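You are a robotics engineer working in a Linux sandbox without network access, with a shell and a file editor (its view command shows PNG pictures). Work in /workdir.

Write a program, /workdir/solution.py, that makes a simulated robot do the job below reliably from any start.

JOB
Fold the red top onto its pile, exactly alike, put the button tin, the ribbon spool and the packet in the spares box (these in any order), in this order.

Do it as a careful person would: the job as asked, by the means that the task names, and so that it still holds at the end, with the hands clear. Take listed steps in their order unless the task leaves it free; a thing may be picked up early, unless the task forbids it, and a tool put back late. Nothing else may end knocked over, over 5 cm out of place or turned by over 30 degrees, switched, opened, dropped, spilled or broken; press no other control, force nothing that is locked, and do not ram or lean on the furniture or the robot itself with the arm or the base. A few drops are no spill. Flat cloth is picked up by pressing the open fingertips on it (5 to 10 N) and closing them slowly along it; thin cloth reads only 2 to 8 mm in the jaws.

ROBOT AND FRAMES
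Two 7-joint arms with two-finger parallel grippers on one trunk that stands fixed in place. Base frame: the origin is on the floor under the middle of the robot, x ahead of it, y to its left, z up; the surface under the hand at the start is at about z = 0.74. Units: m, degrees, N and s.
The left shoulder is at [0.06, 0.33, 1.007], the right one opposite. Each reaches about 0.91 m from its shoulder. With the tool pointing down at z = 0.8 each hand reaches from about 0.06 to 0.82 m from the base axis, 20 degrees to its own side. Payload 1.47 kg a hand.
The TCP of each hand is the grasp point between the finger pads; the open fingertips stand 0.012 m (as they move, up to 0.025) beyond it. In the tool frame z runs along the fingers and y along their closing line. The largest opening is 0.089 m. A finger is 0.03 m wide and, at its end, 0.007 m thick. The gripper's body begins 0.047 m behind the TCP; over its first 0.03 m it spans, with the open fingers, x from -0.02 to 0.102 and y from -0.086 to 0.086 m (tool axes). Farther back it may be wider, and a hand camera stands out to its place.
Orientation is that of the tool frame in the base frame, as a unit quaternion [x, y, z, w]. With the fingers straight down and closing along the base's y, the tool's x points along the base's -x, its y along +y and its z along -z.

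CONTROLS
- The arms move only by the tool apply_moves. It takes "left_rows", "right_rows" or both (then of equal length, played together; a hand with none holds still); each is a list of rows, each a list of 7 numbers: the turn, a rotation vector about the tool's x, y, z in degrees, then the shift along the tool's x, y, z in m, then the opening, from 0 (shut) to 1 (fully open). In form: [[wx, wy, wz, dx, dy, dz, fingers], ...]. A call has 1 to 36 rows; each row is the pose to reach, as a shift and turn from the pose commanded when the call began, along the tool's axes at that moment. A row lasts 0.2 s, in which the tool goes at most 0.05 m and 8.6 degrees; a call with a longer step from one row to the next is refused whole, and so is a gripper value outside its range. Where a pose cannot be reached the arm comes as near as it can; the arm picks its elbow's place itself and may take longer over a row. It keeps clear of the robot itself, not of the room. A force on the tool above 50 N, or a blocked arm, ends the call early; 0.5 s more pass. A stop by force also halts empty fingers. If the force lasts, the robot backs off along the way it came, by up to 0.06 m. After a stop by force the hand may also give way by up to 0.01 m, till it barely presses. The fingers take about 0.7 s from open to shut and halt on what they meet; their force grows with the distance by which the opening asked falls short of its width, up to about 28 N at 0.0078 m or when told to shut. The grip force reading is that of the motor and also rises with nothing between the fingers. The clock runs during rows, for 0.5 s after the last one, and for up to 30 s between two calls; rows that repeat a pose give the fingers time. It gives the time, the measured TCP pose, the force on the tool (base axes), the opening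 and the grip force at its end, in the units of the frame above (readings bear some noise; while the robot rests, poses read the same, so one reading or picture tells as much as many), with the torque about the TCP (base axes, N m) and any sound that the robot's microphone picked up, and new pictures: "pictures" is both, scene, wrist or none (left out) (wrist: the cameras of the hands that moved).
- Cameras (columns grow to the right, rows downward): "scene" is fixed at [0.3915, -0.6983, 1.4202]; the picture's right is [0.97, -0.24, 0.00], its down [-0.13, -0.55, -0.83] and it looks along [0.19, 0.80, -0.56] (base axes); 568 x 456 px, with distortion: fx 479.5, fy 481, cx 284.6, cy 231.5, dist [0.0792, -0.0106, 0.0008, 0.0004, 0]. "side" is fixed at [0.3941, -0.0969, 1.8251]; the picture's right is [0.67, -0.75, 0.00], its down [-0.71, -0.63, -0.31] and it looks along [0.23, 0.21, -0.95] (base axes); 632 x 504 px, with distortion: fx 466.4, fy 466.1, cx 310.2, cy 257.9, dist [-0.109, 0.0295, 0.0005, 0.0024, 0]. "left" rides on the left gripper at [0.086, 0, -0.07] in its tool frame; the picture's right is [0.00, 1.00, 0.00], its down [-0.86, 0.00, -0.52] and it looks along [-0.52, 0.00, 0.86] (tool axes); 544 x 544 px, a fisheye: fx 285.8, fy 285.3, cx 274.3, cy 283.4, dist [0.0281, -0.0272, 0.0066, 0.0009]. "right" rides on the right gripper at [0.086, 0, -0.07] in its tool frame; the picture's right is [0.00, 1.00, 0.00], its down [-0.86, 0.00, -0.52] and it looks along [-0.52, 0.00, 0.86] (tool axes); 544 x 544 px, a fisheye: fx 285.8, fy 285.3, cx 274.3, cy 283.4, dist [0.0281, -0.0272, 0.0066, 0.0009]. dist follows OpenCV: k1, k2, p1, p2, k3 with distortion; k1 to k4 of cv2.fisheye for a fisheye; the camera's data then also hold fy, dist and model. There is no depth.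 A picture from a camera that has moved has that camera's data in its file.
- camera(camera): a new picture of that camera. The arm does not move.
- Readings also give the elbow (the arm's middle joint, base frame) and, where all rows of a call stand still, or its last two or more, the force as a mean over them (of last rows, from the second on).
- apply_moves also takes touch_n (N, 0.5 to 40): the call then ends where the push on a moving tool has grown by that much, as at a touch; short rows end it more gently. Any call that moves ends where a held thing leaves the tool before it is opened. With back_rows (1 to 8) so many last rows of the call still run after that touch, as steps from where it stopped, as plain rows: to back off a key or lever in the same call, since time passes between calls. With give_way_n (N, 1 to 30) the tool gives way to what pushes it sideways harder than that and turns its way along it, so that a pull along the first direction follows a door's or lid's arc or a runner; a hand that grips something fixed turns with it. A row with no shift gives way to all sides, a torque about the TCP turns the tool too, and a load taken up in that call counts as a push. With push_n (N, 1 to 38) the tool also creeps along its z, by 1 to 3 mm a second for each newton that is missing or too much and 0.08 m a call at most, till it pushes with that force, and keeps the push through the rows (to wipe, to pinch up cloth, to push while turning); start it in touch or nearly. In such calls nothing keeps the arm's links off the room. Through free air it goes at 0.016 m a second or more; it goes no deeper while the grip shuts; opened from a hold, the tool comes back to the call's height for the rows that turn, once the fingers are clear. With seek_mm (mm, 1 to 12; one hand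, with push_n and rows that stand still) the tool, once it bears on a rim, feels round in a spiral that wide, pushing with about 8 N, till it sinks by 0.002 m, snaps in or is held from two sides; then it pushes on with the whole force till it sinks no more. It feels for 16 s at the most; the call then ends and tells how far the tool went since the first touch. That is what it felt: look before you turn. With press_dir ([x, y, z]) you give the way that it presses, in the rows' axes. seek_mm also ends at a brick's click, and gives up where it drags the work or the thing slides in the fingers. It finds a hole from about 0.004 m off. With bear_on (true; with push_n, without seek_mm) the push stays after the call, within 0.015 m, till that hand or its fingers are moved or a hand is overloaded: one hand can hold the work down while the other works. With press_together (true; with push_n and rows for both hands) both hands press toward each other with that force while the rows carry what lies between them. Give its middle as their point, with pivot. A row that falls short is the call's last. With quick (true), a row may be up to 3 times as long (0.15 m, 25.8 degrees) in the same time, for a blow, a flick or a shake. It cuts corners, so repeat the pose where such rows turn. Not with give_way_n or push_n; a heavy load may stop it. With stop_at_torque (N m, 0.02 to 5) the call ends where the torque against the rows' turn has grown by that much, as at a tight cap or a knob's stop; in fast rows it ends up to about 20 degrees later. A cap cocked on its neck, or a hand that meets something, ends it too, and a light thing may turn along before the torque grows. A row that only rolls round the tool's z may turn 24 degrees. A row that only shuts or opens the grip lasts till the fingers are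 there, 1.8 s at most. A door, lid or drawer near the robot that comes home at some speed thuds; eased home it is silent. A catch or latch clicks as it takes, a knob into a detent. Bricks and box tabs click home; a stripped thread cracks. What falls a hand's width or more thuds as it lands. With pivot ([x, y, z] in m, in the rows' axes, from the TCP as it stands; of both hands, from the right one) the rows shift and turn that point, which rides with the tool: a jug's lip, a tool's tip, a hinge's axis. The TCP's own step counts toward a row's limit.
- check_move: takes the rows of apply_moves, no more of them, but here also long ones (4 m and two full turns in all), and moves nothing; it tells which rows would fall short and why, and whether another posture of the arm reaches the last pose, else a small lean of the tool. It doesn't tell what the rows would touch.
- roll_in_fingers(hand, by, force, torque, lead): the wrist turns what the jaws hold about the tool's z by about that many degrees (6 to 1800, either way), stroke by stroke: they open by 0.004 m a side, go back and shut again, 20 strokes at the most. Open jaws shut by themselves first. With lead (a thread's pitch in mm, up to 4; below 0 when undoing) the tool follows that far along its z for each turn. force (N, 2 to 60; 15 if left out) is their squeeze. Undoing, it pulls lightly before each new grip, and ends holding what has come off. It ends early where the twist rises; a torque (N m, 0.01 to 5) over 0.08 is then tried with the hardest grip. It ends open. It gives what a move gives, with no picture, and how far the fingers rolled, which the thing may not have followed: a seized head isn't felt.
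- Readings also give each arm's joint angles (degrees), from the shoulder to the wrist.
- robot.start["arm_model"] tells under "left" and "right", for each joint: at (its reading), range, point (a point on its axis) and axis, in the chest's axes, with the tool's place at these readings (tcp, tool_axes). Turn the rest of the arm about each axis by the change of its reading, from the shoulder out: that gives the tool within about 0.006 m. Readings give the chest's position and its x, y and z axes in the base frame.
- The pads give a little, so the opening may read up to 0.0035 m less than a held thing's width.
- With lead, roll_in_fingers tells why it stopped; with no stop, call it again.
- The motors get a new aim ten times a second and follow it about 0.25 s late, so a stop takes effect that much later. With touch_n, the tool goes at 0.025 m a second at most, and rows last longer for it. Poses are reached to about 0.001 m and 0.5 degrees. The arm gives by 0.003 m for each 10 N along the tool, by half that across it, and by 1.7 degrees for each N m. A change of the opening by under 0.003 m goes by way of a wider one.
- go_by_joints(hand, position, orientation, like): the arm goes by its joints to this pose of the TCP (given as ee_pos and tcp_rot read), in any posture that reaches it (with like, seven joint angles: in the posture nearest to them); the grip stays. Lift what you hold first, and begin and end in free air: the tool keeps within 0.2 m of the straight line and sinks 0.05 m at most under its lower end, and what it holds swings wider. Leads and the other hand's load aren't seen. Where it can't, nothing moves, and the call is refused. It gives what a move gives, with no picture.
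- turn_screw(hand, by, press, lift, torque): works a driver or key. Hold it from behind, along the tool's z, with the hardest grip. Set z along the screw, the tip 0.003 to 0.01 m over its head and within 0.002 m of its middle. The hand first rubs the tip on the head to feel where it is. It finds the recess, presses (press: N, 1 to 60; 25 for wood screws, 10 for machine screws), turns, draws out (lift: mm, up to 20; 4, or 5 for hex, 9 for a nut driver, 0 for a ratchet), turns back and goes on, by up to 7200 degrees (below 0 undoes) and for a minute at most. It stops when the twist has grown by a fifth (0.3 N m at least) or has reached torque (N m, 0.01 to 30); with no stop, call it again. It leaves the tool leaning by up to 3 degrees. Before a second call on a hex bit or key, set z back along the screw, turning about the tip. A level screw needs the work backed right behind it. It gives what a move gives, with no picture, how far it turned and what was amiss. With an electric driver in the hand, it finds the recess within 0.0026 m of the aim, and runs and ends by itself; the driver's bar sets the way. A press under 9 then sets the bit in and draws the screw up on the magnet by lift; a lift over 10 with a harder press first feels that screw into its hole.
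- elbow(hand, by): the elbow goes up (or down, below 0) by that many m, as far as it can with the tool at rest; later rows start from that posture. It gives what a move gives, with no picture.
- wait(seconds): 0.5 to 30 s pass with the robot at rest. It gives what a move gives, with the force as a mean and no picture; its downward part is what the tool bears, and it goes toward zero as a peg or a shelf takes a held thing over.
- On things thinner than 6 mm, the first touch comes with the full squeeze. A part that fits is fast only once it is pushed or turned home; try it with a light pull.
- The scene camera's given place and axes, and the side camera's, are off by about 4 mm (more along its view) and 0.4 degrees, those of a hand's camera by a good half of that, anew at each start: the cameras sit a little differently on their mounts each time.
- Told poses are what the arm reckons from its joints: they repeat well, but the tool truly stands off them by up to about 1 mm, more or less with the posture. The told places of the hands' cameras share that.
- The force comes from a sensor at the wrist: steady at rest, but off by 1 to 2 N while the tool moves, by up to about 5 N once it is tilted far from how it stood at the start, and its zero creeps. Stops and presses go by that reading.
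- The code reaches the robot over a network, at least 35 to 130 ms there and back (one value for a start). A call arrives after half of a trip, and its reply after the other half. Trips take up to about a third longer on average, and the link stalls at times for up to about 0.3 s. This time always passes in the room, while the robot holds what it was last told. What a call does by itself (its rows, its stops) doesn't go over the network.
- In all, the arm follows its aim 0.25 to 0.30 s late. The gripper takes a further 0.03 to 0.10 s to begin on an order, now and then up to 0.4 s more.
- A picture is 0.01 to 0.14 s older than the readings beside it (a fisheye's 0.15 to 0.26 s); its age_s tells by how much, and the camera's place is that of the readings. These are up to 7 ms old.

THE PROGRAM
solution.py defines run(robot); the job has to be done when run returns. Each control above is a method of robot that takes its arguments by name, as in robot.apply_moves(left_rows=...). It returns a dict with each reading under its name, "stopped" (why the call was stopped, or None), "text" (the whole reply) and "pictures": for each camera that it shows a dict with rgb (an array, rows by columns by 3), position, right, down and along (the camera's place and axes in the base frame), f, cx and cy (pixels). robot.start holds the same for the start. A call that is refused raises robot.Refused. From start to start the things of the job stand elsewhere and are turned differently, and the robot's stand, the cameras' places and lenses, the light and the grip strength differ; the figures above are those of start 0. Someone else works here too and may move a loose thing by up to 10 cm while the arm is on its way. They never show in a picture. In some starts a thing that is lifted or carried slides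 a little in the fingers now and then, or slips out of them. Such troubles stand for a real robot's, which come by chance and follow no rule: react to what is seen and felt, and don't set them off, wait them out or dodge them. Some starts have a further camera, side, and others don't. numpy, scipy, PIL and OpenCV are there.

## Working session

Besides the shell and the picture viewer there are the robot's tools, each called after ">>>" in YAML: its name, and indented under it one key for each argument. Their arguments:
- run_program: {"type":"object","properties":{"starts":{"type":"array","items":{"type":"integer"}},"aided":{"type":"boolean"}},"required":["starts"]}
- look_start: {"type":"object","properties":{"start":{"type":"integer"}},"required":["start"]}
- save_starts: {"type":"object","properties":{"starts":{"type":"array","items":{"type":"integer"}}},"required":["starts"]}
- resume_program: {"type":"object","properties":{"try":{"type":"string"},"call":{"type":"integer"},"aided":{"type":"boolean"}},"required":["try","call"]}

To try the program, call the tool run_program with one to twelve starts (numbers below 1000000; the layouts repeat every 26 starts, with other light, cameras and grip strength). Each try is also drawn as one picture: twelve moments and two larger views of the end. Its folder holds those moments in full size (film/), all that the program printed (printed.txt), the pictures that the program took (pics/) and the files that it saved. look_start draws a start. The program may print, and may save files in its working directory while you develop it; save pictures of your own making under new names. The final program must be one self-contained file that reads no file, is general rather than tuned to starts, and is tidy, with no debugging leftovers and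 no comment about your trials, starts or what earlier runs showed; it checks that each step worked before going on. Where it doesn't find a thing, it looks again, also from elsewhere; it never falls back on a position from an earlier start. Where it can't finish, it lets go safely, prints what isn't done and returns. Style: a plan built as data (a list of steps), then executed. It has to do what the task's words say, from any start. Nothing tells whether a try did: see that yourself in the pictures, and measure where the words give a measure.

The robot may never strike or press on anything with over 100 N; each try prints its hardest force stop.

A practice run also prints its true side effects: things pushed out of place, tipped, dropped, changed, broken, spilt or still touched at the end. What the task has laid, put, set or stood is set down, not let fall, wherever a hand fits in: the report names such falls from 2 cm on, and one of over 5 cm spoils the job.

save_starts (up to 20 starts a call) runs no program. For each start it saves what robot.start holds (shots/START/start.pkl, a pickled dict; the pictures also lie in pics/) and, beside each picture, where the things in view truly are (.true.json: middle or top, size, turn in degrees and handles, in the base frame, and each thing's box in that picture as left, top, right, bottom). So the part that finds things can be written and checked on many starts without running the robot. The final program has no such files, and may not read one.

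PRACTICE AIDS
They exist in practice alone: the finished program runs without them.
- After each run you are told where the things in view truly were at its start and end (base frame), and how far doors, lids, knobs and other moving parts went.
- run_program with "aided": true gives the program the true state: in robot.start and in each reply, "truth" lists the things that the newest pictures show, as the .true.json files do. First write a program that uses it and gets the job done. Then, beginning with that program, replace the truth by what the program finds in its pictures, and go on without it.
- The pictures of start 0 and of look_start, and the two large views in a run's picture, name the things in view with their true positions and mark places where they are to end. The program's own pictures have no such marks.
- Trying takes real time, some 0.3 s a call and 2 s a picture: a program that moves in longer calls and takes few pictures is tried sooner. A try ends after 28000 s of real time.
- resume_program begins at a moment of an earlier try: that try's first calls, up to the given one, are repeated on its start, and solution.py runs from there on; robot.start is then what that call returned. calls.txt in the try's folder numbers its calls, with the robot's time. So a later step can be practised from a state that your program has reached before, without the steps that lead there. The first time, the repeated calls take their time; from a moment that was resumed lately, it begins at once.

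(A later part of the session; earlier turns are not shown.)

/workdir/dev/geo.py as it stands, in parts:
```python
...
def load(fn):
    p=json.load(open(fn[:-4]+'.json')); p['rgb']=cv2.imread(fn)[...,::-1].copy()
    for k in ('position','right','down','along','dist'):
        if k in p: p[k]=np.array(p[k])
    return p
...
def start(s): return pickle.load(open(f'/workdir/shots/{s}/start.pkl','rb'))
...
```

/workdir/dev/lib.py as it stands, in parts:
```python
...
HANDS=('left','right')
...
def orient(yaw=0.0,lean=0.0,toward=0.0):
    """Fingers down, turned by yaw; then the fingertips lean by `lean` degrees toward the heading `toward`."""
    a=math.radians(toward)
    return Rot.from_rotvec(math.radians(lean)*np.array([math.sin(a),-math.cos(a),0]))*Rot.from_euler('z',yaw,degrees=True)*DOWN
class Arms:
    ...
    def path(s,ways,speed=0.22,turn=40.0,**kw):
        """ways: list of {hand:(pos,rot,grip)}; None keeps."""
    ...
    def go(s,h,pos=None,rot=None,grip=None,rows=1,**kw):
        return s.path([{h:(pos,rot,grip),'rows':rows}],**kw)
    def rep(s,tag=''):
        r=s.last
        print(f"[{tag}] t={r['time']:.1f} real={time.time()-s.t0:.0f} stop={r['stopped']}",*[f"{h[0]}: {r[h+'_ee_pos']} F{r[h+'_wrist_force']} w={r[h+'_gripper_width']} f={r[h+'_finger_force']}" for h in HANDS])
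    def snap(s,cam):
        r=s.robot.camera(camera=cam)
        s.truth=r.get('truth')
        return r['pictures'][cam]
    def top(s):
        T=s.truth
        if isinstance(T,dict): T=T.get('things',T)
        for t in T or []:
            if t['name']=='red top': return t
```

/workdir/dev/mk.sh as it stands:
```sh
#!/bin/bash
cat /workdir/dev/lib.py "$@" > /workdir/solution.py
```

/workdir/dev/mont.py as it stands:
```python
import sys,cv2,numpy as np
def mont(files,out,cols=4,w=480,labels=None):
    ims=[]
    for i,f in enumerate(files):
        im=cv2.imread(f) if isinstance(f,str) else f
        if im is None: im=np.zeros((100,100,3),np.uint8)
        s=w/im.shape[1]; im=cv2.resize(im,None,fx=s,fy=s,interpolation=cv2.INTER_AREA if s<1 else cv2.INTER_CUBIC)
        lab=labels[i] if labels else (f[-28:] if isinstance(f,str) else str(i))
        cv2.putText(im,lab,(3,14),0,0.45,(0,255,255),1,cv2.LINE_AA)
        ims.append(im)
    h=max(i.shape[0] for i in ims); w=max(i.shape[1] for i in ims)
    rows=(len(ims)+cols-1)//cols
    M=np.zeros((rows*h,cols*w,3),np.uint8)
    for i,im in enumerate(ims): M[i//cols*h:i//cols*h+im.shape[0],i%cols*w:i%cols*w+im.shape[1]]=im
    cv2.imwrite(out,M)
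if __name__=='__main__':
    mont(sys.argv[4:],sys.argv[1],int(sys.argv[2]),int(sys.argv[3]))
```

```bash
cd /workdir; ls -R runs/003_start0; cut -c1-400 runs/003_start0/printed.txt; cat runs/003_start0/calls.txt | cut -c1-300
```

```text
runs/003_start0:
calls.txt
film
film.png
pics
printed.txt
solution.py

runs/003_start0/film:
00_0s.png
01_0s.png
02_8s.png
03_8s.png
04_8s.png
05_11s.png
06_11s.png
07_14s.png
08_14s.png
09_14s.png
10_14s.png
11_14s.png

runs/003_start0/pics:
000_left.json
000_left.png
000_right.json
000_right.png
000_scene.json
000_scene.png
000_side.json
000_side.png
001_left.json
001_left.png
001_right.json
001_right.png
006_left.json
006_left.png
006_scene.json
006_scene.png
007_right.json
007_right.png
007_scene.json
007_scene.png
008_side.json
008_side.png
[{'name': 'red top', 'centre': [0.368, 0.094, 0.772], 'corners': [[0.495, 0.097, 0.748], [0.445, 0.171, 0.742], [0.25, 0.063, 0.743], [0.285, 0.018, 0.744]], 'top_z': 0.851, 'own_corners': [[0.345, 0.018, 0.741], [0.362, 0.089, 0.741], [0.478, 0.106, 0.741], [0.277, 0.07, 0.741]], 'lies_open': 0.21, 'neck': [0.419, 0.165, 0.745]}, {'name': 'button tin', 'centre': [0.644, 0.014, 0.75], 'size': [0.0
['Refused', 'start']
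[look] t=1.8 real=4 stop=None l: [0.3503, 0.0943, 0.9606] F[0.1, 0.6, 0.1] w=0.0888 f=0.1 r: [0.3305, -0.3202, 0.9703] F[0.5, -0.6, 0.3] w=0.0888 f=0.1
time: 1.8
left_ee_pos: [0.3503, 0.0943, 0.9606]
left_tcp_rot: [-0.003, 0.964, -0.001, -0.266]
left_wrist_force: [0.1, 0.6, 0.1]
left_wrist_torque: [-0.08, 0.0, 0.04]
left_gripper_width: 0.0888
left_finger_force: 0.1
left_joint angles: [64.6, 4.6, -36.2, 113.5, 16.7, 90.8, -155.9]
left_elbow: [0.1161, 0.2838, 1.2962]
right_ee_pos: [0.3305, -0.3202, 0.9703]
right_tcp_rot: [0.0, 0.963, 0.002, -0.268]
right_wrist_force: [0.5, -0.6, 0.3]
right_wrist_torque: [0.1, 0.01, -0.06]
right_gripper_width: 0.0888
right_finger_force: 0.1
right_joint angles: [33.5, -13.7, -29.9, 128.3, -3.4, 94.7, -173.1]
right_elbow: [0.053, -0.3659, 1.302]
left joints allow a turn about the tool's z of: [20.0, -360.0]
right joints allow a turn about the tool's z of: [350.0, 0.0]
chest position: [-0.0001, 0.0003, 1.007]
chest axes: [[1.0, -0.0002, -0.0002], [0.0002, 1.0, -0.0002], [0.0002, 0.0002, 1.0]]
[] t=3.3 real=5 stop=None l: [0.3681, 0.1102, 0.9] F[-0.4, -0.2, -0.3] w=0.0888 f=0.0 r: [0.36, -0.3194, 1.0003] F[-0.2, 0.0, -0.2] w=0.0888 f=0.1
[] t=4.5 real=10 stop=None l: [0.3681, 0.1097, 0.8002] F[-0.8, -0.2, 0.8] w=0.0888 f=0.1 r: [0.3601, -0.3195, 1.0005] F[0.0, 0.0, 0.0] w=0.0888 f=0.0
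[] t=8.2 real=44 stop=None l: [0.3679, 0.1096, 0.8004] F[-0.3, 0.1, 0.7] w=0.014 f=27.2 r: [0.3601, -0.3195, 1.0005] F[-0.1, 0.0, 0.0] w=0.0888 f=0.0
[] t=11.2 real=79 stop=None l: [0.4194, 0.1501, 1.2496] F[-0.1, 0.4, -0.3] w=0.014 f=27.1 r: [0.3601, -0.3195, 1.0005] F[-0.1, 0.0, -0.1] w=0.0888 f=0.1
time: 11.2
left_ee_pos: [0.4194, 0.1501, 1.2496]
left_tcp_rot: [0.0, 1.0, 0.001, 0.0]
left_wrist_force: [-0.1, 0.4, -0.3]
left_wrist_torque: [-0.08, -0.02, -0.02]
left_gripper_width: 0.014
left_finger_force: 27.1
left_joint angles: [62.1, -4.6, -32.4, 73.1, -2.7, 110.8, -151.2]
left_elbow: [0.0951, 0.3251, 1.3029]
right_ee_pos: [0.3601, -0.3195, 1.0005]
right_tcp_rot: [-0.001, 1.0, 0.0, -0.002]
right_wrist_force: [-0.1, 0.0, -0.1]
right_wrist_torque: [0.0, -0.02, 0.0]
right_gripper_width: 0.0888
right_finger_force: 0.1
right_joint angles: [30.0, -38.2, -22.3, 142.1, -14.0, 74.5, -164.1]
right_elbow: [-0.054, -0.419, 1.267]
left joints allow a turn about the tool's z of: [20.0, -320.0]
chest position: [-0.0002, 0.0001, 1.007]
chest axes: [[1.0, 0.0, 0.0], [0.0, 1.0, -0.0001], [0.0, 0.0001, 1.0]]
[{'name': 'red top', 'centre': [0.423, 0.141, 1.175], 'corners': [[0.521, 0.119, 1.171], [0.484, 0.207, 1.189], [0.359, 0.165, 1.232], [0.372, 0.057, 1.079]], 'top_z': 1.276, 'own_corners': [[0.421, 0.1, 1.091], [0.418, 0.139, 1.145], [0.515, 0.168, 1.124], [0.371, 0.133, 1.015]], 'lies_open': 0.13, 'neck': [0.46, 0.19, 1.124]}, {'name': 'button tin', 'centre': [0.644, 0.014, 0.75], 'size': [0.04,
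  off right 0.042 None time: 14.0
left_ee_pos: [0.4195, 0.1501, 1.2497]
left_tcp_rot: [0.0, 1.0, 0.0, 0.001]
left_wrist_force: [-0.7, 0.0, -0.7]
left_wrist_torque: [-0.01, -0.1, -0.03]
left_gripper_width: 0.014
left_finger_force: 26.9
left_joint angles: [62.1, -4.6, -32.4, 73.1, -2.7, 110.7, -151.1]
left_elbow: [0.0939, 0
[] t=14.0 real=105 stop=None l: [0.4195, 0.1501, 1.2497] F[-0.7, 0.0, -0.7] w=0.014 f=26.9 r: [0.4006, -0.2368, 1.0009] F[0.2, -0.4, -0.1] w=0.0888 f=0.1
{'name': 'red top', 'centre': [0.423, 0.141, 1.176], 'corners': [[0.521, 0.118, 1.171], [0.483, 0.208, 1.19], [0.359, 0.165, 1.232], [0.372, 0.056, 1.08]], 'top_z': 1.276, 'own_corners': [[0.42, 0.099, 1.091], [0.419, 0.139, 1.145], [0.514, 0.169, 1.123], [0.372, 0.132, 1.015]], 'lies_open': 0.13, 'neck': [0.461, 0.19, 1.125]}
1 1.8 s apply_moves
2 3.3 s apply_moves
3 4.5 s apply_moves
4 8.2 s apply_moves
5 11.2 s apply_moves
6 14.0 s apply_moves
7 14.1 s camera
```

View /workdir/runs/003_start0/film.png

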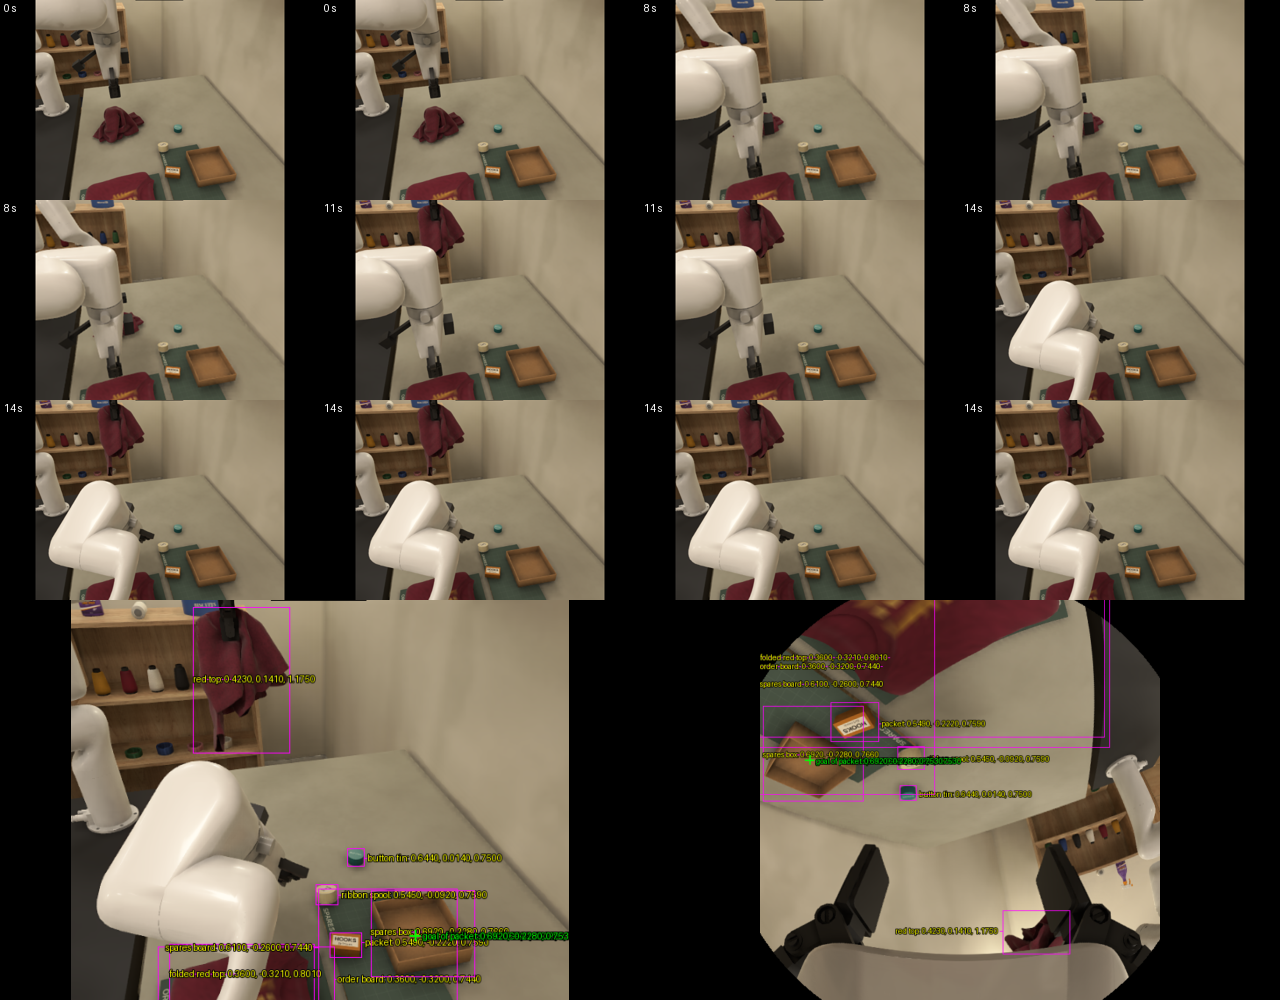

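```bash
cd /workdir && python3 dev/mont.py dev/a.png 2 1000 runs/003_start0/pics/{001_left,001_right,006_scene,008_side}.png
```

```text
(no output)
```

View /workdir/dev/a.png

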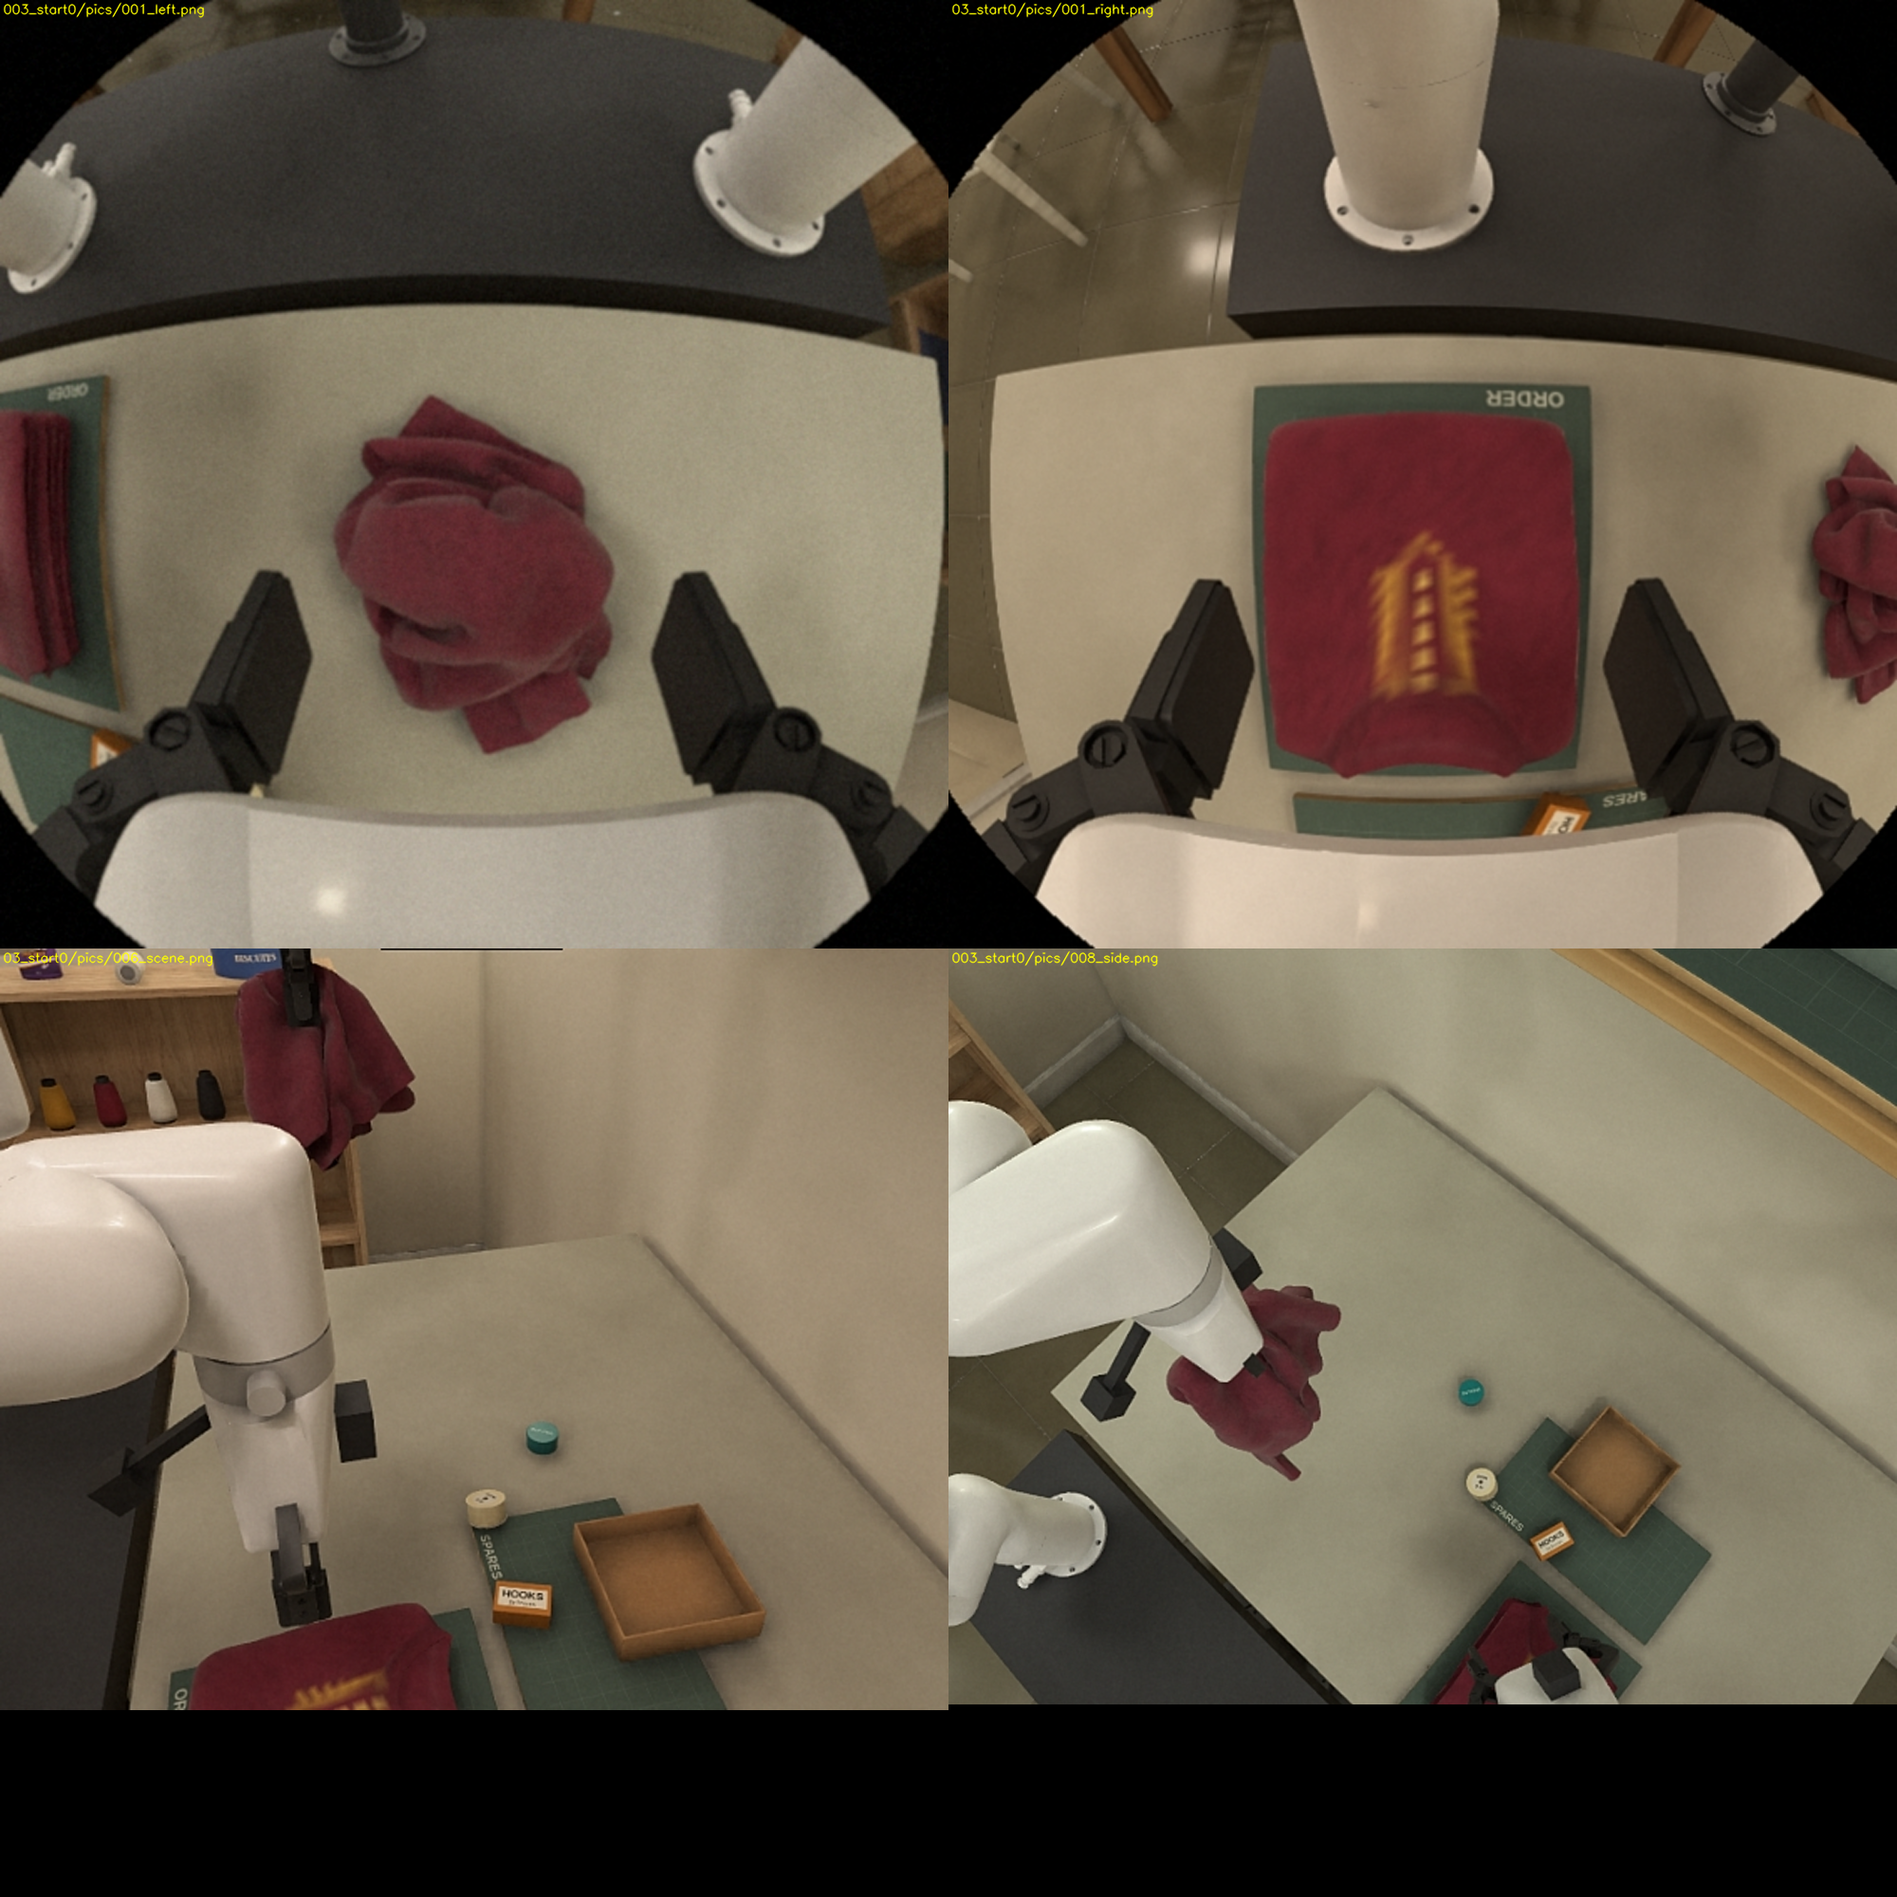

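```bash
cd /workdir && cat > dev/kin.py <<'E'
import numpy as np, pickle
from scipy.spatial.transform import Rotation as Rot
from scipy.optimize import least_squares
from lib import orient
D=pickle.load(open('/workdir/shots/0/start.pkl','rb')); M=D['arm_model']; C=np.array(D['chest position'])
def fk(h,q,pts=False):
    m=M[h]; R=np.eye(3); t=np.zeros(3); P=[]
    for a,p,d in zip(m['axis'],m['point'],np.radians(np.array(q)-m['at'])):
        P.append(R@p+t+C)
        r=Rot.from_rotvec(np.array(a)*d).as_matrix(); t=t+R@(p-r@p); R=R@r
    out=(R@m['tcp']+t+C,R@np.array(m['tool_axes']).T)
    return out+(np.array(P),) if pts else out
def ik(h,p,r,q0=None):
    m=M[h]; lo,hi=np.array(m['range']).T
    if q0 is None: q0=np.array([30,0,0,90,0,90,0.])
    def f(q):
        a,b=fk(h,q); return np.r_[a-p,0.2*Rot.from_matrix(b.T@r.as_matrix()).as_rotvec(),1e-5*(q-q0)]
    s=least_squares(f,q0,bounds=(lo,hi)); return s.x,np.linalg.norm(s.fun[:6])
if __name__=='__main__':
    for z in (0.765,0.85,1.0,1.1,1.2,1.3,1.35):
        out=[]
        for lean in (0,15,30,45,60,90):
            a,b=0.3,1.0
            for i in range(7):
                r=(a+b)/2
                q,e=ik('right',np.array([0.06+r,-0.33,z]),orient(180,lean,0))
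                if e<0.001:a=r
                else:b=r
            out.append(round(a,2))
        print(z,out)
E
cd dev && python3 kin.py
cat > e2.py <<'E'
TZ=0.74
def tip(g):
    y=0.035465-(1-g)*0.0445
    return 0.012+math.sqrt(0.055**2-y*y)-0.042039
def run(robot):
    A=Arms(robot); A.truth=robot.start['truth']; T=A.top()
    c=np.array(T['centre']); var={368:0,404:1,399:2,403:3}[round(c[0]*1000)]
    P={'left':np.array(T['own_corners'][2]),'right':np.array(T['own_corners'][3])}
    d=P['left']-P['right']; a=math.degrees(math.atan2(d[1],d[0])); d/=np.linalg.norm(d)
    P['right']-=d*0.008
    if var in(0,2): yaw={'left':a+180,'right':a-180}
    else: yaw={'left':a+135,'right':a-225}
    lean=20
    R={'left':orient(yaw['left'],lean,a+180),'right':orient(yaw['right'],lean if var<2 else 0,a)}
    g=0.55
    A.path([{'left':([0.5,0.25,1.05],orient(yaw['left']/2),g),'right':([0.35,-0.2,1.05],orient(yaw['right']/2),g)},
            {h:([*P[h][:2],0.88],R[h]) for h in HANDS}],pictures='wrist'); A.rep('above')
    Q={h:np.array([*P[h][:2],TZ])-R[h].apply([0,0,tip(g)]) for h in HANDS}
    A.path([{h:(Q[h]+[0,0,0.02],) for h in HANDS}]); A.rep('near')
    for h in HANDS:
        A.go(h,Q[h]-[0,0,0.005],touch_n=4,speed=0.02); A.rep('touch')
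    A.path([{**{h:(A.pos[h]+[0,0,0.002],None,0) for h in HANDS},'rows':6}],pictures='wrist'); A.rep('shut')
    A.path([{h:(A.pos[h]+[0,0,0.2],) for h in HANDS}],pictures='scene'); A.rep('lift')
    yc=0.22
    R2={h:orient(yaw[h]+90-a,20,0) for h in HANDS}
    A.path([{'left':([0.5,yc+0.17,1.25],R2['left']),'right':([0.5,yc-0.17,1.25],R2['right'])}],pictures='both'); A.rep('up')
    for w in (0.2,0.22,0.24,0.26,0.28,0.3):
        r=A.path([{'left':([0.5,yc+w,1.25],),'right':([0.5,yc-w,1.25],)}]); A.rep(w)
        if r['right_wrist_force'][1]-r['left_wrist_force'][1]>5: break
    A.snap('side');A.snap('scene'); print(A.top())
    def both(x,z): return {'left':([x,yc+w,z],),'right':([x,yc-w,z],)}
    A.path([both(0.68,1.22),both(0.68,1.1),both(0.42,0.85),both(0.25,0.79)],pictures='both'); A.rep('laid')
    A.path([{h:(None,None,0.5) for h in HANDS},both(0.25,0.9),{'left':([0.55,0.25,1.2],orient(180)),'right':([0.35,-0.3,1.1],orient(-150))}],pictures='both'); A.rep('look')
    A.snap('side'); print(A.top())
E
./mk.sh e2.py
```

```text
0.765 [0.72, 0.79, 0.83, 0.86, 0.87, 0.82]
0.85 [0.72, 0.78, 0.84, 0.87, 0.89, 0.89]
1.0 [0.68, 0.75, 0.81, 0.86, 0.9, 0.89]
1.1 [0.63, 0.7, 0.78, 0.84, 0.88, 0.9]
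1.2 [0.55, 0.64, 0.72, 0.79, 0.85, 0.89]
1.3 [0.44, 0.54, 0.64, 0.73, 0.8, 0.86]
1.35 [0.35, 0.46, 0.58, 0.68, 0.76, 0.84]
```

>>> run_program:
  starts: [0,1,2,3]
  aided: true

```text
start 0: the program ran to its end; ended at 37 s after 15 calls; force stops 0; side effects: none; picture: runs/004_start0/film.png
truly, at the start (base frame, m): red top middle [0.368, 0.094, 0.772], its own corners (two of the hem, then the upper outer ends) [[0.345, 0.018, 0.741], [0.362, 0.089, 0.741], [0.478, 0.106, 0.741], [0.277, 0.07, 0.741]], the middle of its top edge [0.419, 0.165, 0.745], 21% lying open; button tin middle [0.644, 0.014, 0.75], turned -33.0 degrees; spares box top [0.692, -0.228, 0.753], turned 179.0 degrees; ribbon spool middle [0.545, -0.092, 0.759], turned -64.0 degrees; packet middle [0.549, -0.222, 0.759], turned -20.0 degrees; folded red top middle [0.36, -0.321, 0.801], turned -90.0 degrees; folded red top middle [0.368, -0.315, 0.78], turned -89.0 degrees; folded red top middle [0.36, -0.323, 0.759], turned -91.0 degrees; order board middle [0.36, -0.32, 0.744], turned -90.0 degrees; spares board middle [0.61, -0.26, 0.744], turned -90.0 degrees
truly, at the end (base frame, m): red top middle [0.605, 0.081, 0.754], its own corners (two of the hem, then the upper outer ends) [[0.66, 0.052, 0.745], [0.656, 0.294, 0.75], [0.526, 0.264, 0.747], [0.633, -0.133, 0.761]], the middle of its top edge [0.556, 0.084, 0.742], 43% lying open; spares box top [0.692, -0.228, 0.753], turned 179.0 degrees; ribbon spool middle [0.545, -0.092, 0.759], turned -64.0 degrees; packet middle [0.549, -0.222, 0.759], turned -20.0 degrees; folded red top middle [0.36, -0.321, 0.801], turned -90.0 degrees; folded red top middle [0.368, -0.315, 0.78], turned -89.0 degrees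; folded red top middle [0.36, -0.323, 0.759], turned -91.0 degrees; order board middle [0.36, -0.32, 0.744], turned -90.0 degrees; spares board middle [0.61, -0.26, 0.744], turned -90.0 degrees
 w=0.0036 f=22.0 r: [0.2608, 0.0671, 0.7688] F[-0.1, 0.2, 0.1] w=0.0032 f=28.0
[lift] t=20.7 real=104 stop=None l: [0.485, 0.1074, 0.9684] F[0.2, -0.3, -0.4] w=0.0036 f=21.3 r: [0.2617, 0.0671, 0.9695] F[-0.2, 0.4, -0.4] w=0.0032 f=27.8
[up] t=23.8 real=126 stop=None l: [0.4997, 0.3904, 1.2495] F[-0.3, -0.5, -0.5] w=0.0036 f=20.9 r: [0.4997, 0.0507, 1.249] F[-0.1, 0.5, -0.6] w=0.0032 f=28.0
[0.2] t=24.8 real=132 stop=None l: [0.4999, 0.4197, 1.25] F[-0.1, -0.8, 0.0] w=0.0036 f=20.9 r: [0.4997, 0.0199, 1.2502] F[-0.1, 0.5, -0.3] w=0.0032 f=28.1
[0.22] t=25.8 real=138 stop=None l: [0.5004, 0.4397, 1.2496] F[-0.4, -0.9, 0.2] w=0.0036 f=21.6 r: [0.4992, 0.0007, 1.2496] F[-0.1, 1.3, -1.0] w=0.0032 f=28.3
[0.24] t=26.6 real=143 stop=None l: [0.5002, 0.4572, 1.25] F[-0.3, -5.0, -0.3] w=0.0036 f=20.8 r: [0.4991, -0.0172, 1.2493] F[0.2, 4.2, -0.9] w=0.0032 f=28.1
{'name': 'red top', 'centre': [0.513, 0.206, 1.154], 'corners': [[0.537, -0.007, 1.216], [0.509, 0.471, 1.228], [0.507, 0.471, 1.234], [0.505, -0.028, 1.232]], 'top_z': 1.24, 'own_corners': [[0.524, 0.065, 0.974], [0.534, 0.343, 0.976], [0.509, 0.454, 1.227], [0.506, -0.005, 1.227]], 'lies_open': 0.16, 'neck': [0.484, 0.221, 1.137]}
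  off left 0.569 None time: 29.1
left_ee_pos: [0.608, 0.4573, 1.2324]
left_tcp_rot: [0.696, 0.697, 0.12, 0.124]
left_wrist_force: [-0.2, -4.1, -0.3]
left_wrist_torque: [-0.14, -0.01, -0.06]
left_gripper_width: 0.0036
left_finger_force: 20.4
left_joint angles: [107.2, -36.4, -80.8, 67.4, -42.9, 93.7, 99.6]
left_elbow: [0.
  off right 0.566 None time: 29.1
left_ee_pos: [0.608, 0.4573, 1.2324]
left_tcp_rot: [0.696, 0.697, 0.12, 0.124]
left_wrist_force: [-0.2, -4.1, -0.3]
left_wrist_torque: [-0.14, -0.01, -0.06]
left_gripper_width: 0.0036
left_finger_force: 20.4
left_joint angles: [107.2, -36.4, -80.8, 67.4, -42.9, 93.7, 99.6]
left_elbow: [0.
[laid] t=29.1 real=168 stop=None l: [0.608, 0.4573, 1.2324] F[-0.2, -4.1, -0.3] w=0.0036 f=20.4 r: [0.6017, -0.018, 1.2335] F[-0.2, 4.5, -0.2] w=0.0032 f=27.8
[look] t=36.8 real=197 stop=None l: [0.5497, 0.2539, 1.1981] F[-0.4, -0.2, -0.1] w=0.0448 f=0.1 r: [0.3499, -0.3001, 1.1012] F[0.1, -0.2, -0.1] w=0.0444 f=0.1
{'name': 'red top', 'centre': [0.605, 0.081, 0.754], 'corners': [[0.672, -0.107, 0.758], [0.666, 0.289, 0.75], [0.516, 0.273, 0.749], [0.603, -0.141, 0.753]], 'top_z': 0.788, 'own_corners': [[0.66, 0.052, 0.745], [0.656, 0.294, 0.75], [0.526, 0.264, 0.747], [0.633, -0.133, 0.761]], 'lies_open': 0.43, 'neck': [0.556, 0.084, 0.742]}

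start 1: the program ran to its end; ended at 50 s after 16 calls; force stops 0; side effects: none; picture: runs/004_start1/film.png
truly, at the start (base frame, m): red top middle [0.404, 0.18, 0.772], its own corners (two of the hem, then the upper outer ends) [[0.387, 0.103, 0.741], [0.398, 0.175, 0.741], [0.512, 0.201, 0.741], [0.315, 0.148, 0.741]], the middle of its top edge [0.448, 0.255, 0.745], 21% lying open; button tin middle [0.625, -0.229, 0.759], turned -22.0 degrees; spares box top [0.612, -0.341, 0.753], turned -89.0 degrees; ribbon spool middle [0.624, -0.037, 0.752], turned 122.0 degrees; packet middle [0.543, -0.081, 0.755], turned 97.0 degrees; folded red top middle [0.348, -0.272, 0.801], turned -91.0 degrees; folded red top middle [0.355, -0.267, 0.78], turned -90.0 degrees; folded red top middle [0.348, -0.275, 0.759], turned -92.0 degrees; order board middle [0.348, -0.271, 0.744], turned -91.0 degrees; spares board middle [0.611, -0.261, 0.744], turned -89.0 degrees; spares box middle [0.612, -0.341, 0.766], turned -89.0 degrees
truly, at the end (base frame, m): red top middle [0.619, 0.025, 0.763], its own corners (two of the hem, then the upper outer ends) [[0.593, 0.069, 0.741], [0.602, 0.262, 0.742], [0.544, 0.098, 0.744], [0.626, -0.17, 0.75]], the middle of its top edge [0.613, 0.02, 0.776], 30% lying open; button tin middle [0.625, -0.229, 0.759], turned -22.0 degrees; spares box top [0.612, -0.341, 0.753], turned -89.0 degrees; packet middle [0.543, -0.081, 0.755], turned 97.0 degrees; folded red top middle [0.348, -0.272, 0.801], turned -91.0 degrees; folded red top middle [0.355, -0.267, 0.78], turned -90.0 degrees; folded red top middle [0.348, -0.275, 0.759], turned -92.0 degrees; order board middle [0.348, -0.271, 0.744], turned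 -91.0 degrees; spares box middle [0.612, -0.341, 0.766], turned -89.0 degrees; spares board middle [0.611, -0.261, 0.744], turned -89.0 degrees
974] F[-0.3, -0.5, -0.7] w=0.0035 f=3.5 r: [0.2994, 0.142, 0.974] F[0.3, 0.3, -0.3] w=0.0015 f=28.0
[up] t=36.9 real=211 stop=None l: [0.5003, 0.3903, 1.2497] F[-0.1, -0.3, -0.5] w=0.0035 f=3.7 r: [0.4993, 0.049, 1.2495] F[0.1, 0.2, -0.3] w=0.0015 f=27.6
[0.2] t=37.9 real=216 stop=None l: [0.4998, 0.4201, 1.2494] F[0.0, -0.1, -0.6] w=0.0035 f=3.5 r: [0.4993, 0.0189, 1.2495] F[-0.1, 0.4, 0.2] w=0.0015 f=28.6
[0.22] t=38.9 real=223 stop=None l: [0.4999, 0.44, 1.2497] F[0.0, -0.5, -0.5] w=0.0035 f=3.8 r: [0.4999, -0.0009, 1.2495] F[-0.2, 0.2, -0.1] w=0.0015 f=28.5
[0.24] t=39.9 real=231 stop=None l: [0.4999, 0.46, 1.2502] F[0.1, -0.9, -0.6] w=0.0035 f=4.4 r: [0.4992, -0.0208, 1.2494] F[0.0, 0.9, -0.2] w=0.0015 f=28.0
[0.26] t=40.7 real=237 stop=None l: [0.5006, 0.4787, 1.2494] F[0.2, -3.7, -0.4] w=0.004 f=4.5 r: [0.499, -0.0395, 1.2491] F[-0.4, 3.9, 0.0] w=0.0015 f=28.1
{'name': 'red top', 'centre': [0.51, 0.228, 1.143], 'corners': [[0.505, -0.044, 1.214], [0.518, 0.489, 1.227], [0.501, 0.482, 1.22], [0.498, -0.048, 1.228]], 'top_z': 1.242, 'own_corners': [[0.514, 0.097, 0.951], [0.521, 0.381, 0.956], [0.512, 0.476, 1.219], [0.505, -0.03, 1.212]], 'lies_open': 0.16, 'neck': [0.512, 0.224, 1.147]}
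  off right 0.575 None time: 42.9
left_ee_pos: [0.6449, 0.479, 1.2258]
left_tcp_rot: [0.91, 0.377, 0.158, 0.068]
left_wrist_force: [0.1, -3.5, 0.2]
left_wrist_torque: [-0.11, 0.04, 0.0]
left_gripper_width: 0.004
left_finger_force: 4.2
left_joint angles: [123.5, -30.6, -109.2, 55.6, -30.4, 90.5, 44.8]
left_elbow: [0.192, 0
  off left 0.588 None time: 42.9
left_ee_pos: [0.6449, 0.479, 1.2258]
left_tcp_rot: [0.91, 0.377, 0.158, 0.068]
left_wrist_force: [0.1, -3.5, 0.2]
left_wrist_torque: [-0.11, 0.04, 0.0]
left_gripper_width: 0.004
left_finger_force: 4.2
left_joint angles: [123.5, -30.6, -109.2, 55.6, -30.4, 90.5, 44.8]
left_elbow: [0.192, 0
[laid] t=42.9 real=253 stop=None l: [0.6449, 0.479, 1.2258] F[0.1, -3.5, 0.2] w=0.004 f=4.2 r: [0.6218, -0.0389, 1.2291] F[0.3, 3.5, -0.3] w=0.002 f=27.9
[look] t=50.0 real=275 stop=None l: [0.5489, 0.2528, 1.1986] F[-0.3, -0.2, -0.1] w=0.044 f=0.0 r: [0.3499, -0.3007, 1.1013] F[-0.1, 0.2, 0.2] w=0.0447 f=0.0
{'name': 'red top', 'centre': [0.619, 0.025, 0.763], 'corners': [[0.639, -0.183, 0.753], [0.631, 0.248, 0.75], [0.602, 0.265, 0.752], [0.588, -0.174, 0.763]], 'top_z': 0.8, 'own_corners': [[0.593, 0.069, 0.741], [0.602, 0.262, 0.742], [0.544, 0.098, 0.744], [0.626, -0.17, 0.75]], 'lies_open': 0.3, 'neck': [0.613, 0.02, 0.776]}

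start 2: the program crashed; ended at 22 s after 6 calls; force stops 0; side effects: red top is still touched; picture: runs/004_start2/film.png
truly, at the start (base frame, m): red top middle [0.399, 0.162, 0.772], its own corners (two of the hem, then the upper outer ends) [[0.384, 0.084, 0.741], [0.393, 0.156, 0.741], [0.506, 0.186, 0.741], [0.311, 0.128, 0.741]], the middle of its top edge [0.441, 0.238, 0.745], 20% lying open; button tin middle [0.512, -0.096, 0.756], turned 56.0 degrees; spares box top [0.61, -0.34, 0.753], turned -90.0 degrees; ribbon spool middle [0.675, -0.186, 0.761], turned -38.0 degrees; packet middle [0.596, -0.166, 0.759], turned -106.0 degrees; folded red top middle [0.353, -0.352, 0.801], turned -92.0 degrees; folded red top middle [0.359, -0.347, 0.78], turned -90.0 degrees; folded red top middle [0.353, -0.356, 0.759], turned -93.0 degrees; order board middle [0.353, -0.351, 0.744], turned -92.0 degrees; spares box middle [0.61, -0.34, 0.766], turned -90.0 degrees
truly, at the end (base frame, m): red top middle [0.4, 0.162, 0.771], its own corners (two of the hem, then the upper outer ends) [[0.384, 0.084, 0.741], [0.394, 0.157, 0.741], [0.507, 0.186, 0.741], [0.311, 0.128, 0.741]], the middle of its top edge [0.442, 0.238, 0.745], 20% lying open; button tin middle [0.512, -0.096, 0.756], turned 56.0 degrees; spares box top [0.61, -0.34, 0.753], turned -90.0 degrees; ribbon spool middle [0.675, -0.186, 0.761], turned -38.0 degrees; packet middle [0.596, -0.166, 0.759], turned -106.0 degrees; folded red top middle [0.353, -0.352, 0.801], turned -92.0 degrees; folded red top middle [0.359, -0.347, 0.78], turned -90.0 degrees; folded red top middle [0.353, -0.356, 0.759], turned -93.0 degrees; order board middle [0.353, -0.351, 0.744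], turned -92.0 degrees; spares box middle [0.61, -0.34, 0.766], turned -90.0 degrees; spares board middle [0.61, -0.26, 0.744], turned -90.0 degrees
orce: [0.2, 0.0, -0.1]
left_wrist_torque: [0.01, 0.03, 0.0]
left_gripper_width: 0.0524
left_finger_force: 0.1
left_joint angles: [26.6, -7.4, -14.5, 111.1, -1.9, 76.1, -76.5]
left_elbow: [0.077, 0.336
[above] t=4.0 real=6 stop=None l: [0.4941, 0.2445, 1.0503] F[0.2, 0.0, -0.1] w=0.0524 f=0.1 r: [0.3638, -0.2681, 1.0409] F[0.0, 0.1, -0.1] w=0.052 f=0.0
  off left 0.25 None time: 6.1
left_ee_pos: [0.4962, 0.2391, 1.0257]
left_tcp_rot: [0.712, -0.702, 0.0, 0.0]
left_wrist_force: [0.2, 0.1, -0.2]
left_wrist_torque: [-0.01, 0.02, 0.01]
left_gripper_width: 0.0484
left_finger_force: 0.0
left_joint angles: [26.7, -6.6, -14.2, 114.2, -1.7, 72.1, -76.0]
left_elbow: [0.0809, 0.
  off right 0.475 None time: 6.1
left_ee_pos: [0.4962, 0.2391, 1.0257]
left_tcp_rot: [0.712, -0.702, 0.0, 0.0]
left_wrist_force: [0.2, 0.1, -0.2]
left_wrist_torque: [-0.01, 0.02, 0.01]
left_gripper_width: 0.0484
left_finger_force: 0.0
left_joint angles: [26.7, -6.6, -14.2, 114.2, -1.7, 72.1, -76.0]
left_elbow: [0.0809, 0.
[near] t=6.1 real=8 stop=None l: [0.4962, 0.2391, 1.0257] F[0.2, 0.1, -0.2] w=0.0484 f=0.0 r: [0.3639, -0.2692, 1.0399] F[0.2, -0.1, 0.2] w=0.0491 f=0.1
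[touch] t=20.9 real=34 stop=stopped in row 32 (left hand): the force on the tool changed by as much as was asked; the commanded pose now lies on the row's line, as far along as the tool got l: [0.5129, 0.1897, 0.7683] F[0.4, 0.0, 1.0] w=0.0484 f=0.1 r: [0.3638, -0.2693, 1.0399] F[0.2, -0.1, 0.1] w=0.0491 f=0.0
Traceback (most recent call last):
  File "solution.py", line 87, in run
    A.go(h,Q[h]-[0,0,0.005],touch_n=4,speed=0.02); A.rep('touch')
    ~~~~^^^^^^^^^^^^^^^^^^^^^^^^^^^^^^^^^^^^^^^^^
  File "solution.py", line 54, in go
    return s.path([{h:(pos,rot,grip),'rows':rows}],**kw)
           ~~~~~~^^^^^^^^^^^^^^^^^^^^^^^^^^^^^^^^^^^^^^^
  File "solution.py", line 52, in path
    return s.play(tracks,**kw)
           ~~~~~~^^^^^^^^^^^^^
  File "solution.py", line 26, in play
    s.last=s.robot.apply_moves(**args,**k)
           ~~~~~~~~~~~~~~~~~~~^^^^^^^^^^^^
Refused: row 1 steps farther than a row can; nothing moved

start 3: the program crashed; ended at 20 s after 6 calls; force stops 0; side effects: red top is still touched; picture: runs/004_start3/film.png
truly, at the start (base frame, m): red top middle [0.403, 0.052, 0.772], its own corners (two of the hem, then the upper outer ends) [[0.409, -0.027, 0.741], [0.399, 0.045, 0.741], [0.5, 0.103, 0.741], [0.327, -0.005, 0.741]], the middle of its top edge [0.423, 0.136, 0.745], 21% lying open; button tin middle [0.667, -0.219, 0.759], turned -37.0 degrees; spares box top [0.61, -0.34, 0.753], turned -90.0 degrees; ribbon spool middle [0.515, -0.117, 0.758], turned 86.0 degrees; packet middle [0.58, -0.212, 0.759], turned -164.0 degrees; folded red top middle [0.368, -0.356, 0.801], turned -90.0 degrees; folded red top middle [0.375, -0.351, 0.78], turned -89.0 degrees; folded red top middle [0.368, -0.359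, 0.759], turned -92.0 degrees; order board middle [0.368, -0.356, 0.744], turned -90.0 degrees; spares box middle [0.61, -0.34, 0.766], turned -90.0 degrees
truly, at the end (base frame, m): red top middle [0.404, 0.052, 0.771], its own corners (two of the hem, then the upper outer ends) [[0.409, -0.027, 0.741], [0.399, 0.045, 0.741], [0.5, 0.102, 0.741], [0.327, -0.005, 0.741]], the middle of its top edge [0.424, 0.136, 0.745], 21% lying open; button tin middle [0.667, -0.219, 0.759], turned -37.0 degrees; spares box top [0.61, -0.34, 0.753], turned -90.0 degrees; ribbon spool middle [0.515, -0.117, 0.758], turned 86.0 degrees; packet middle [0.58, -0.212, 0.759], turned -164.0 degrees; folded red top middle [0.368, -0.356, 0.801], turned -90.0 degrees; folded red top middle [0.375, -0.351, 0.78], turned -89.0 degrees; folded red top middle [0.368, -0.359, 0.759], turned -92.0 degrees; order board middle [0.368, -0.356, 0.744], turned -90.0 degrees; spares board middle [0.61, -0.26, 0.744], turned -90.0 degrees; spares box middle [0.61, -0.34, 0.766], turned -90.0 degrees
e: [-0.1, -0.3, 0.5]
left_wrist_torque: [0.04, -0.02, 0.0]
left_gripper_width: 0.0555
left_finger_force: 0.1
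left_joint angles: [28.7, -8.0, -15.4, 112.3, -2.1, 75.4, -95.3]
left_elbow: [0.0751, 0.33
[above] t=3.0 real=5 stop=None l: [0.49, 0.2369, 1.0462] F[-0.1, -0.3, 0.5] w=0.0555 f=0.1 r: [0.3501, -0.2855, 1.0409] F[-0.3, 0.4, -0.1] w=0.0552 f=0.1
  off right 0.379 None time: 3.8
left_ee_pos: [0.4911, 0.2221, 1.0169]
left_tcp_rot: [-0.579, 0.816, 0.001, 0.0]
left_wrist_force: [0.1, -0.4, -0.4]
left_wrist_torque: [0.06, 0.01, 0.0]
left_gripper_width: 0.0484
left_finger_force: 0.0
left_joint angles: [29.3, -6.6, -14.4, 115.6, -1.8, 70.8, -93.8]
left_elbow: [0.081, 0.
  off left 0.263 None time: 3.8
left_ee_pos: [0.4911, 0.2221, 1.0169]
left_tcp_rot: [-0.579, 0.816, 0.001, 0.0]
left_wrist_force: [0.1, -0.4, -0.4]
left_wrist_torque: [0.06, 0.01, 0.0]
left_gripper_width: 0.0484
left_finger_force: 0.0
left_joint angles: [29.3, -6.6, -14.4, 115.6, -1.8, 70.8, -93.8]
left_elbow: [0.081, 0.
[near] t=3.8 real=6 stop=None l: [0.4911, 0.2221, 1.0169] F[0.1, -0.4, -0.4] w=0.0484 f=0.0 r: [0.35, -0.2853, 1.041] F[-0.2, 0.0, 0.0] w=0.0493 f=0.0
[touch] t=19.4 real=31 stop=stopped in row 36 (left hand): the force on the tool changed by as much as was asked; the commanded pose now lies on the row's line, as far along as the tool got l: [0.5073, 0.1102, 0.7671] F[-0.1, -0.4, 2.0] w=0.0484 f=0.6 r: [0.3499, -0.2854, 1.041] F[0.1, -0.1, 0.0] w=0.0493 f=0.1
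Traceback (most recent call last):
  File "solution.py", line 87, in run
    A.go(h,Q[h]-[0,0,0.005],touch_n=4,speed=0.02); A.rep('touch')
    ~~~~^^^^^^^^^^^^^^^^^^^^^^^^^^^^^^^^^^^^^^^^^
  File "solution.py", line 54, in go
    return s.path([{h:(pos,rot,grip),'rows':rows}],**kw)
           ~~~~~~^^^^^^^^^^^^^^^^^^^^^^^^^^^^^^^^^^^^^^^
  File "solution.py", line 52, in path
    return s.play(tracks,**kw)
           ~~~~~~^^^^^^^^^^^^^
  File "solution.py", line 26, in play
    s.last=s.robot.apply_moves(**args,**k)
           ~~~~~~~~~~~~~~~~~~~^^^^^^^^^^^^
Refused: row 1 steps farther than a row can; nothing moved
```

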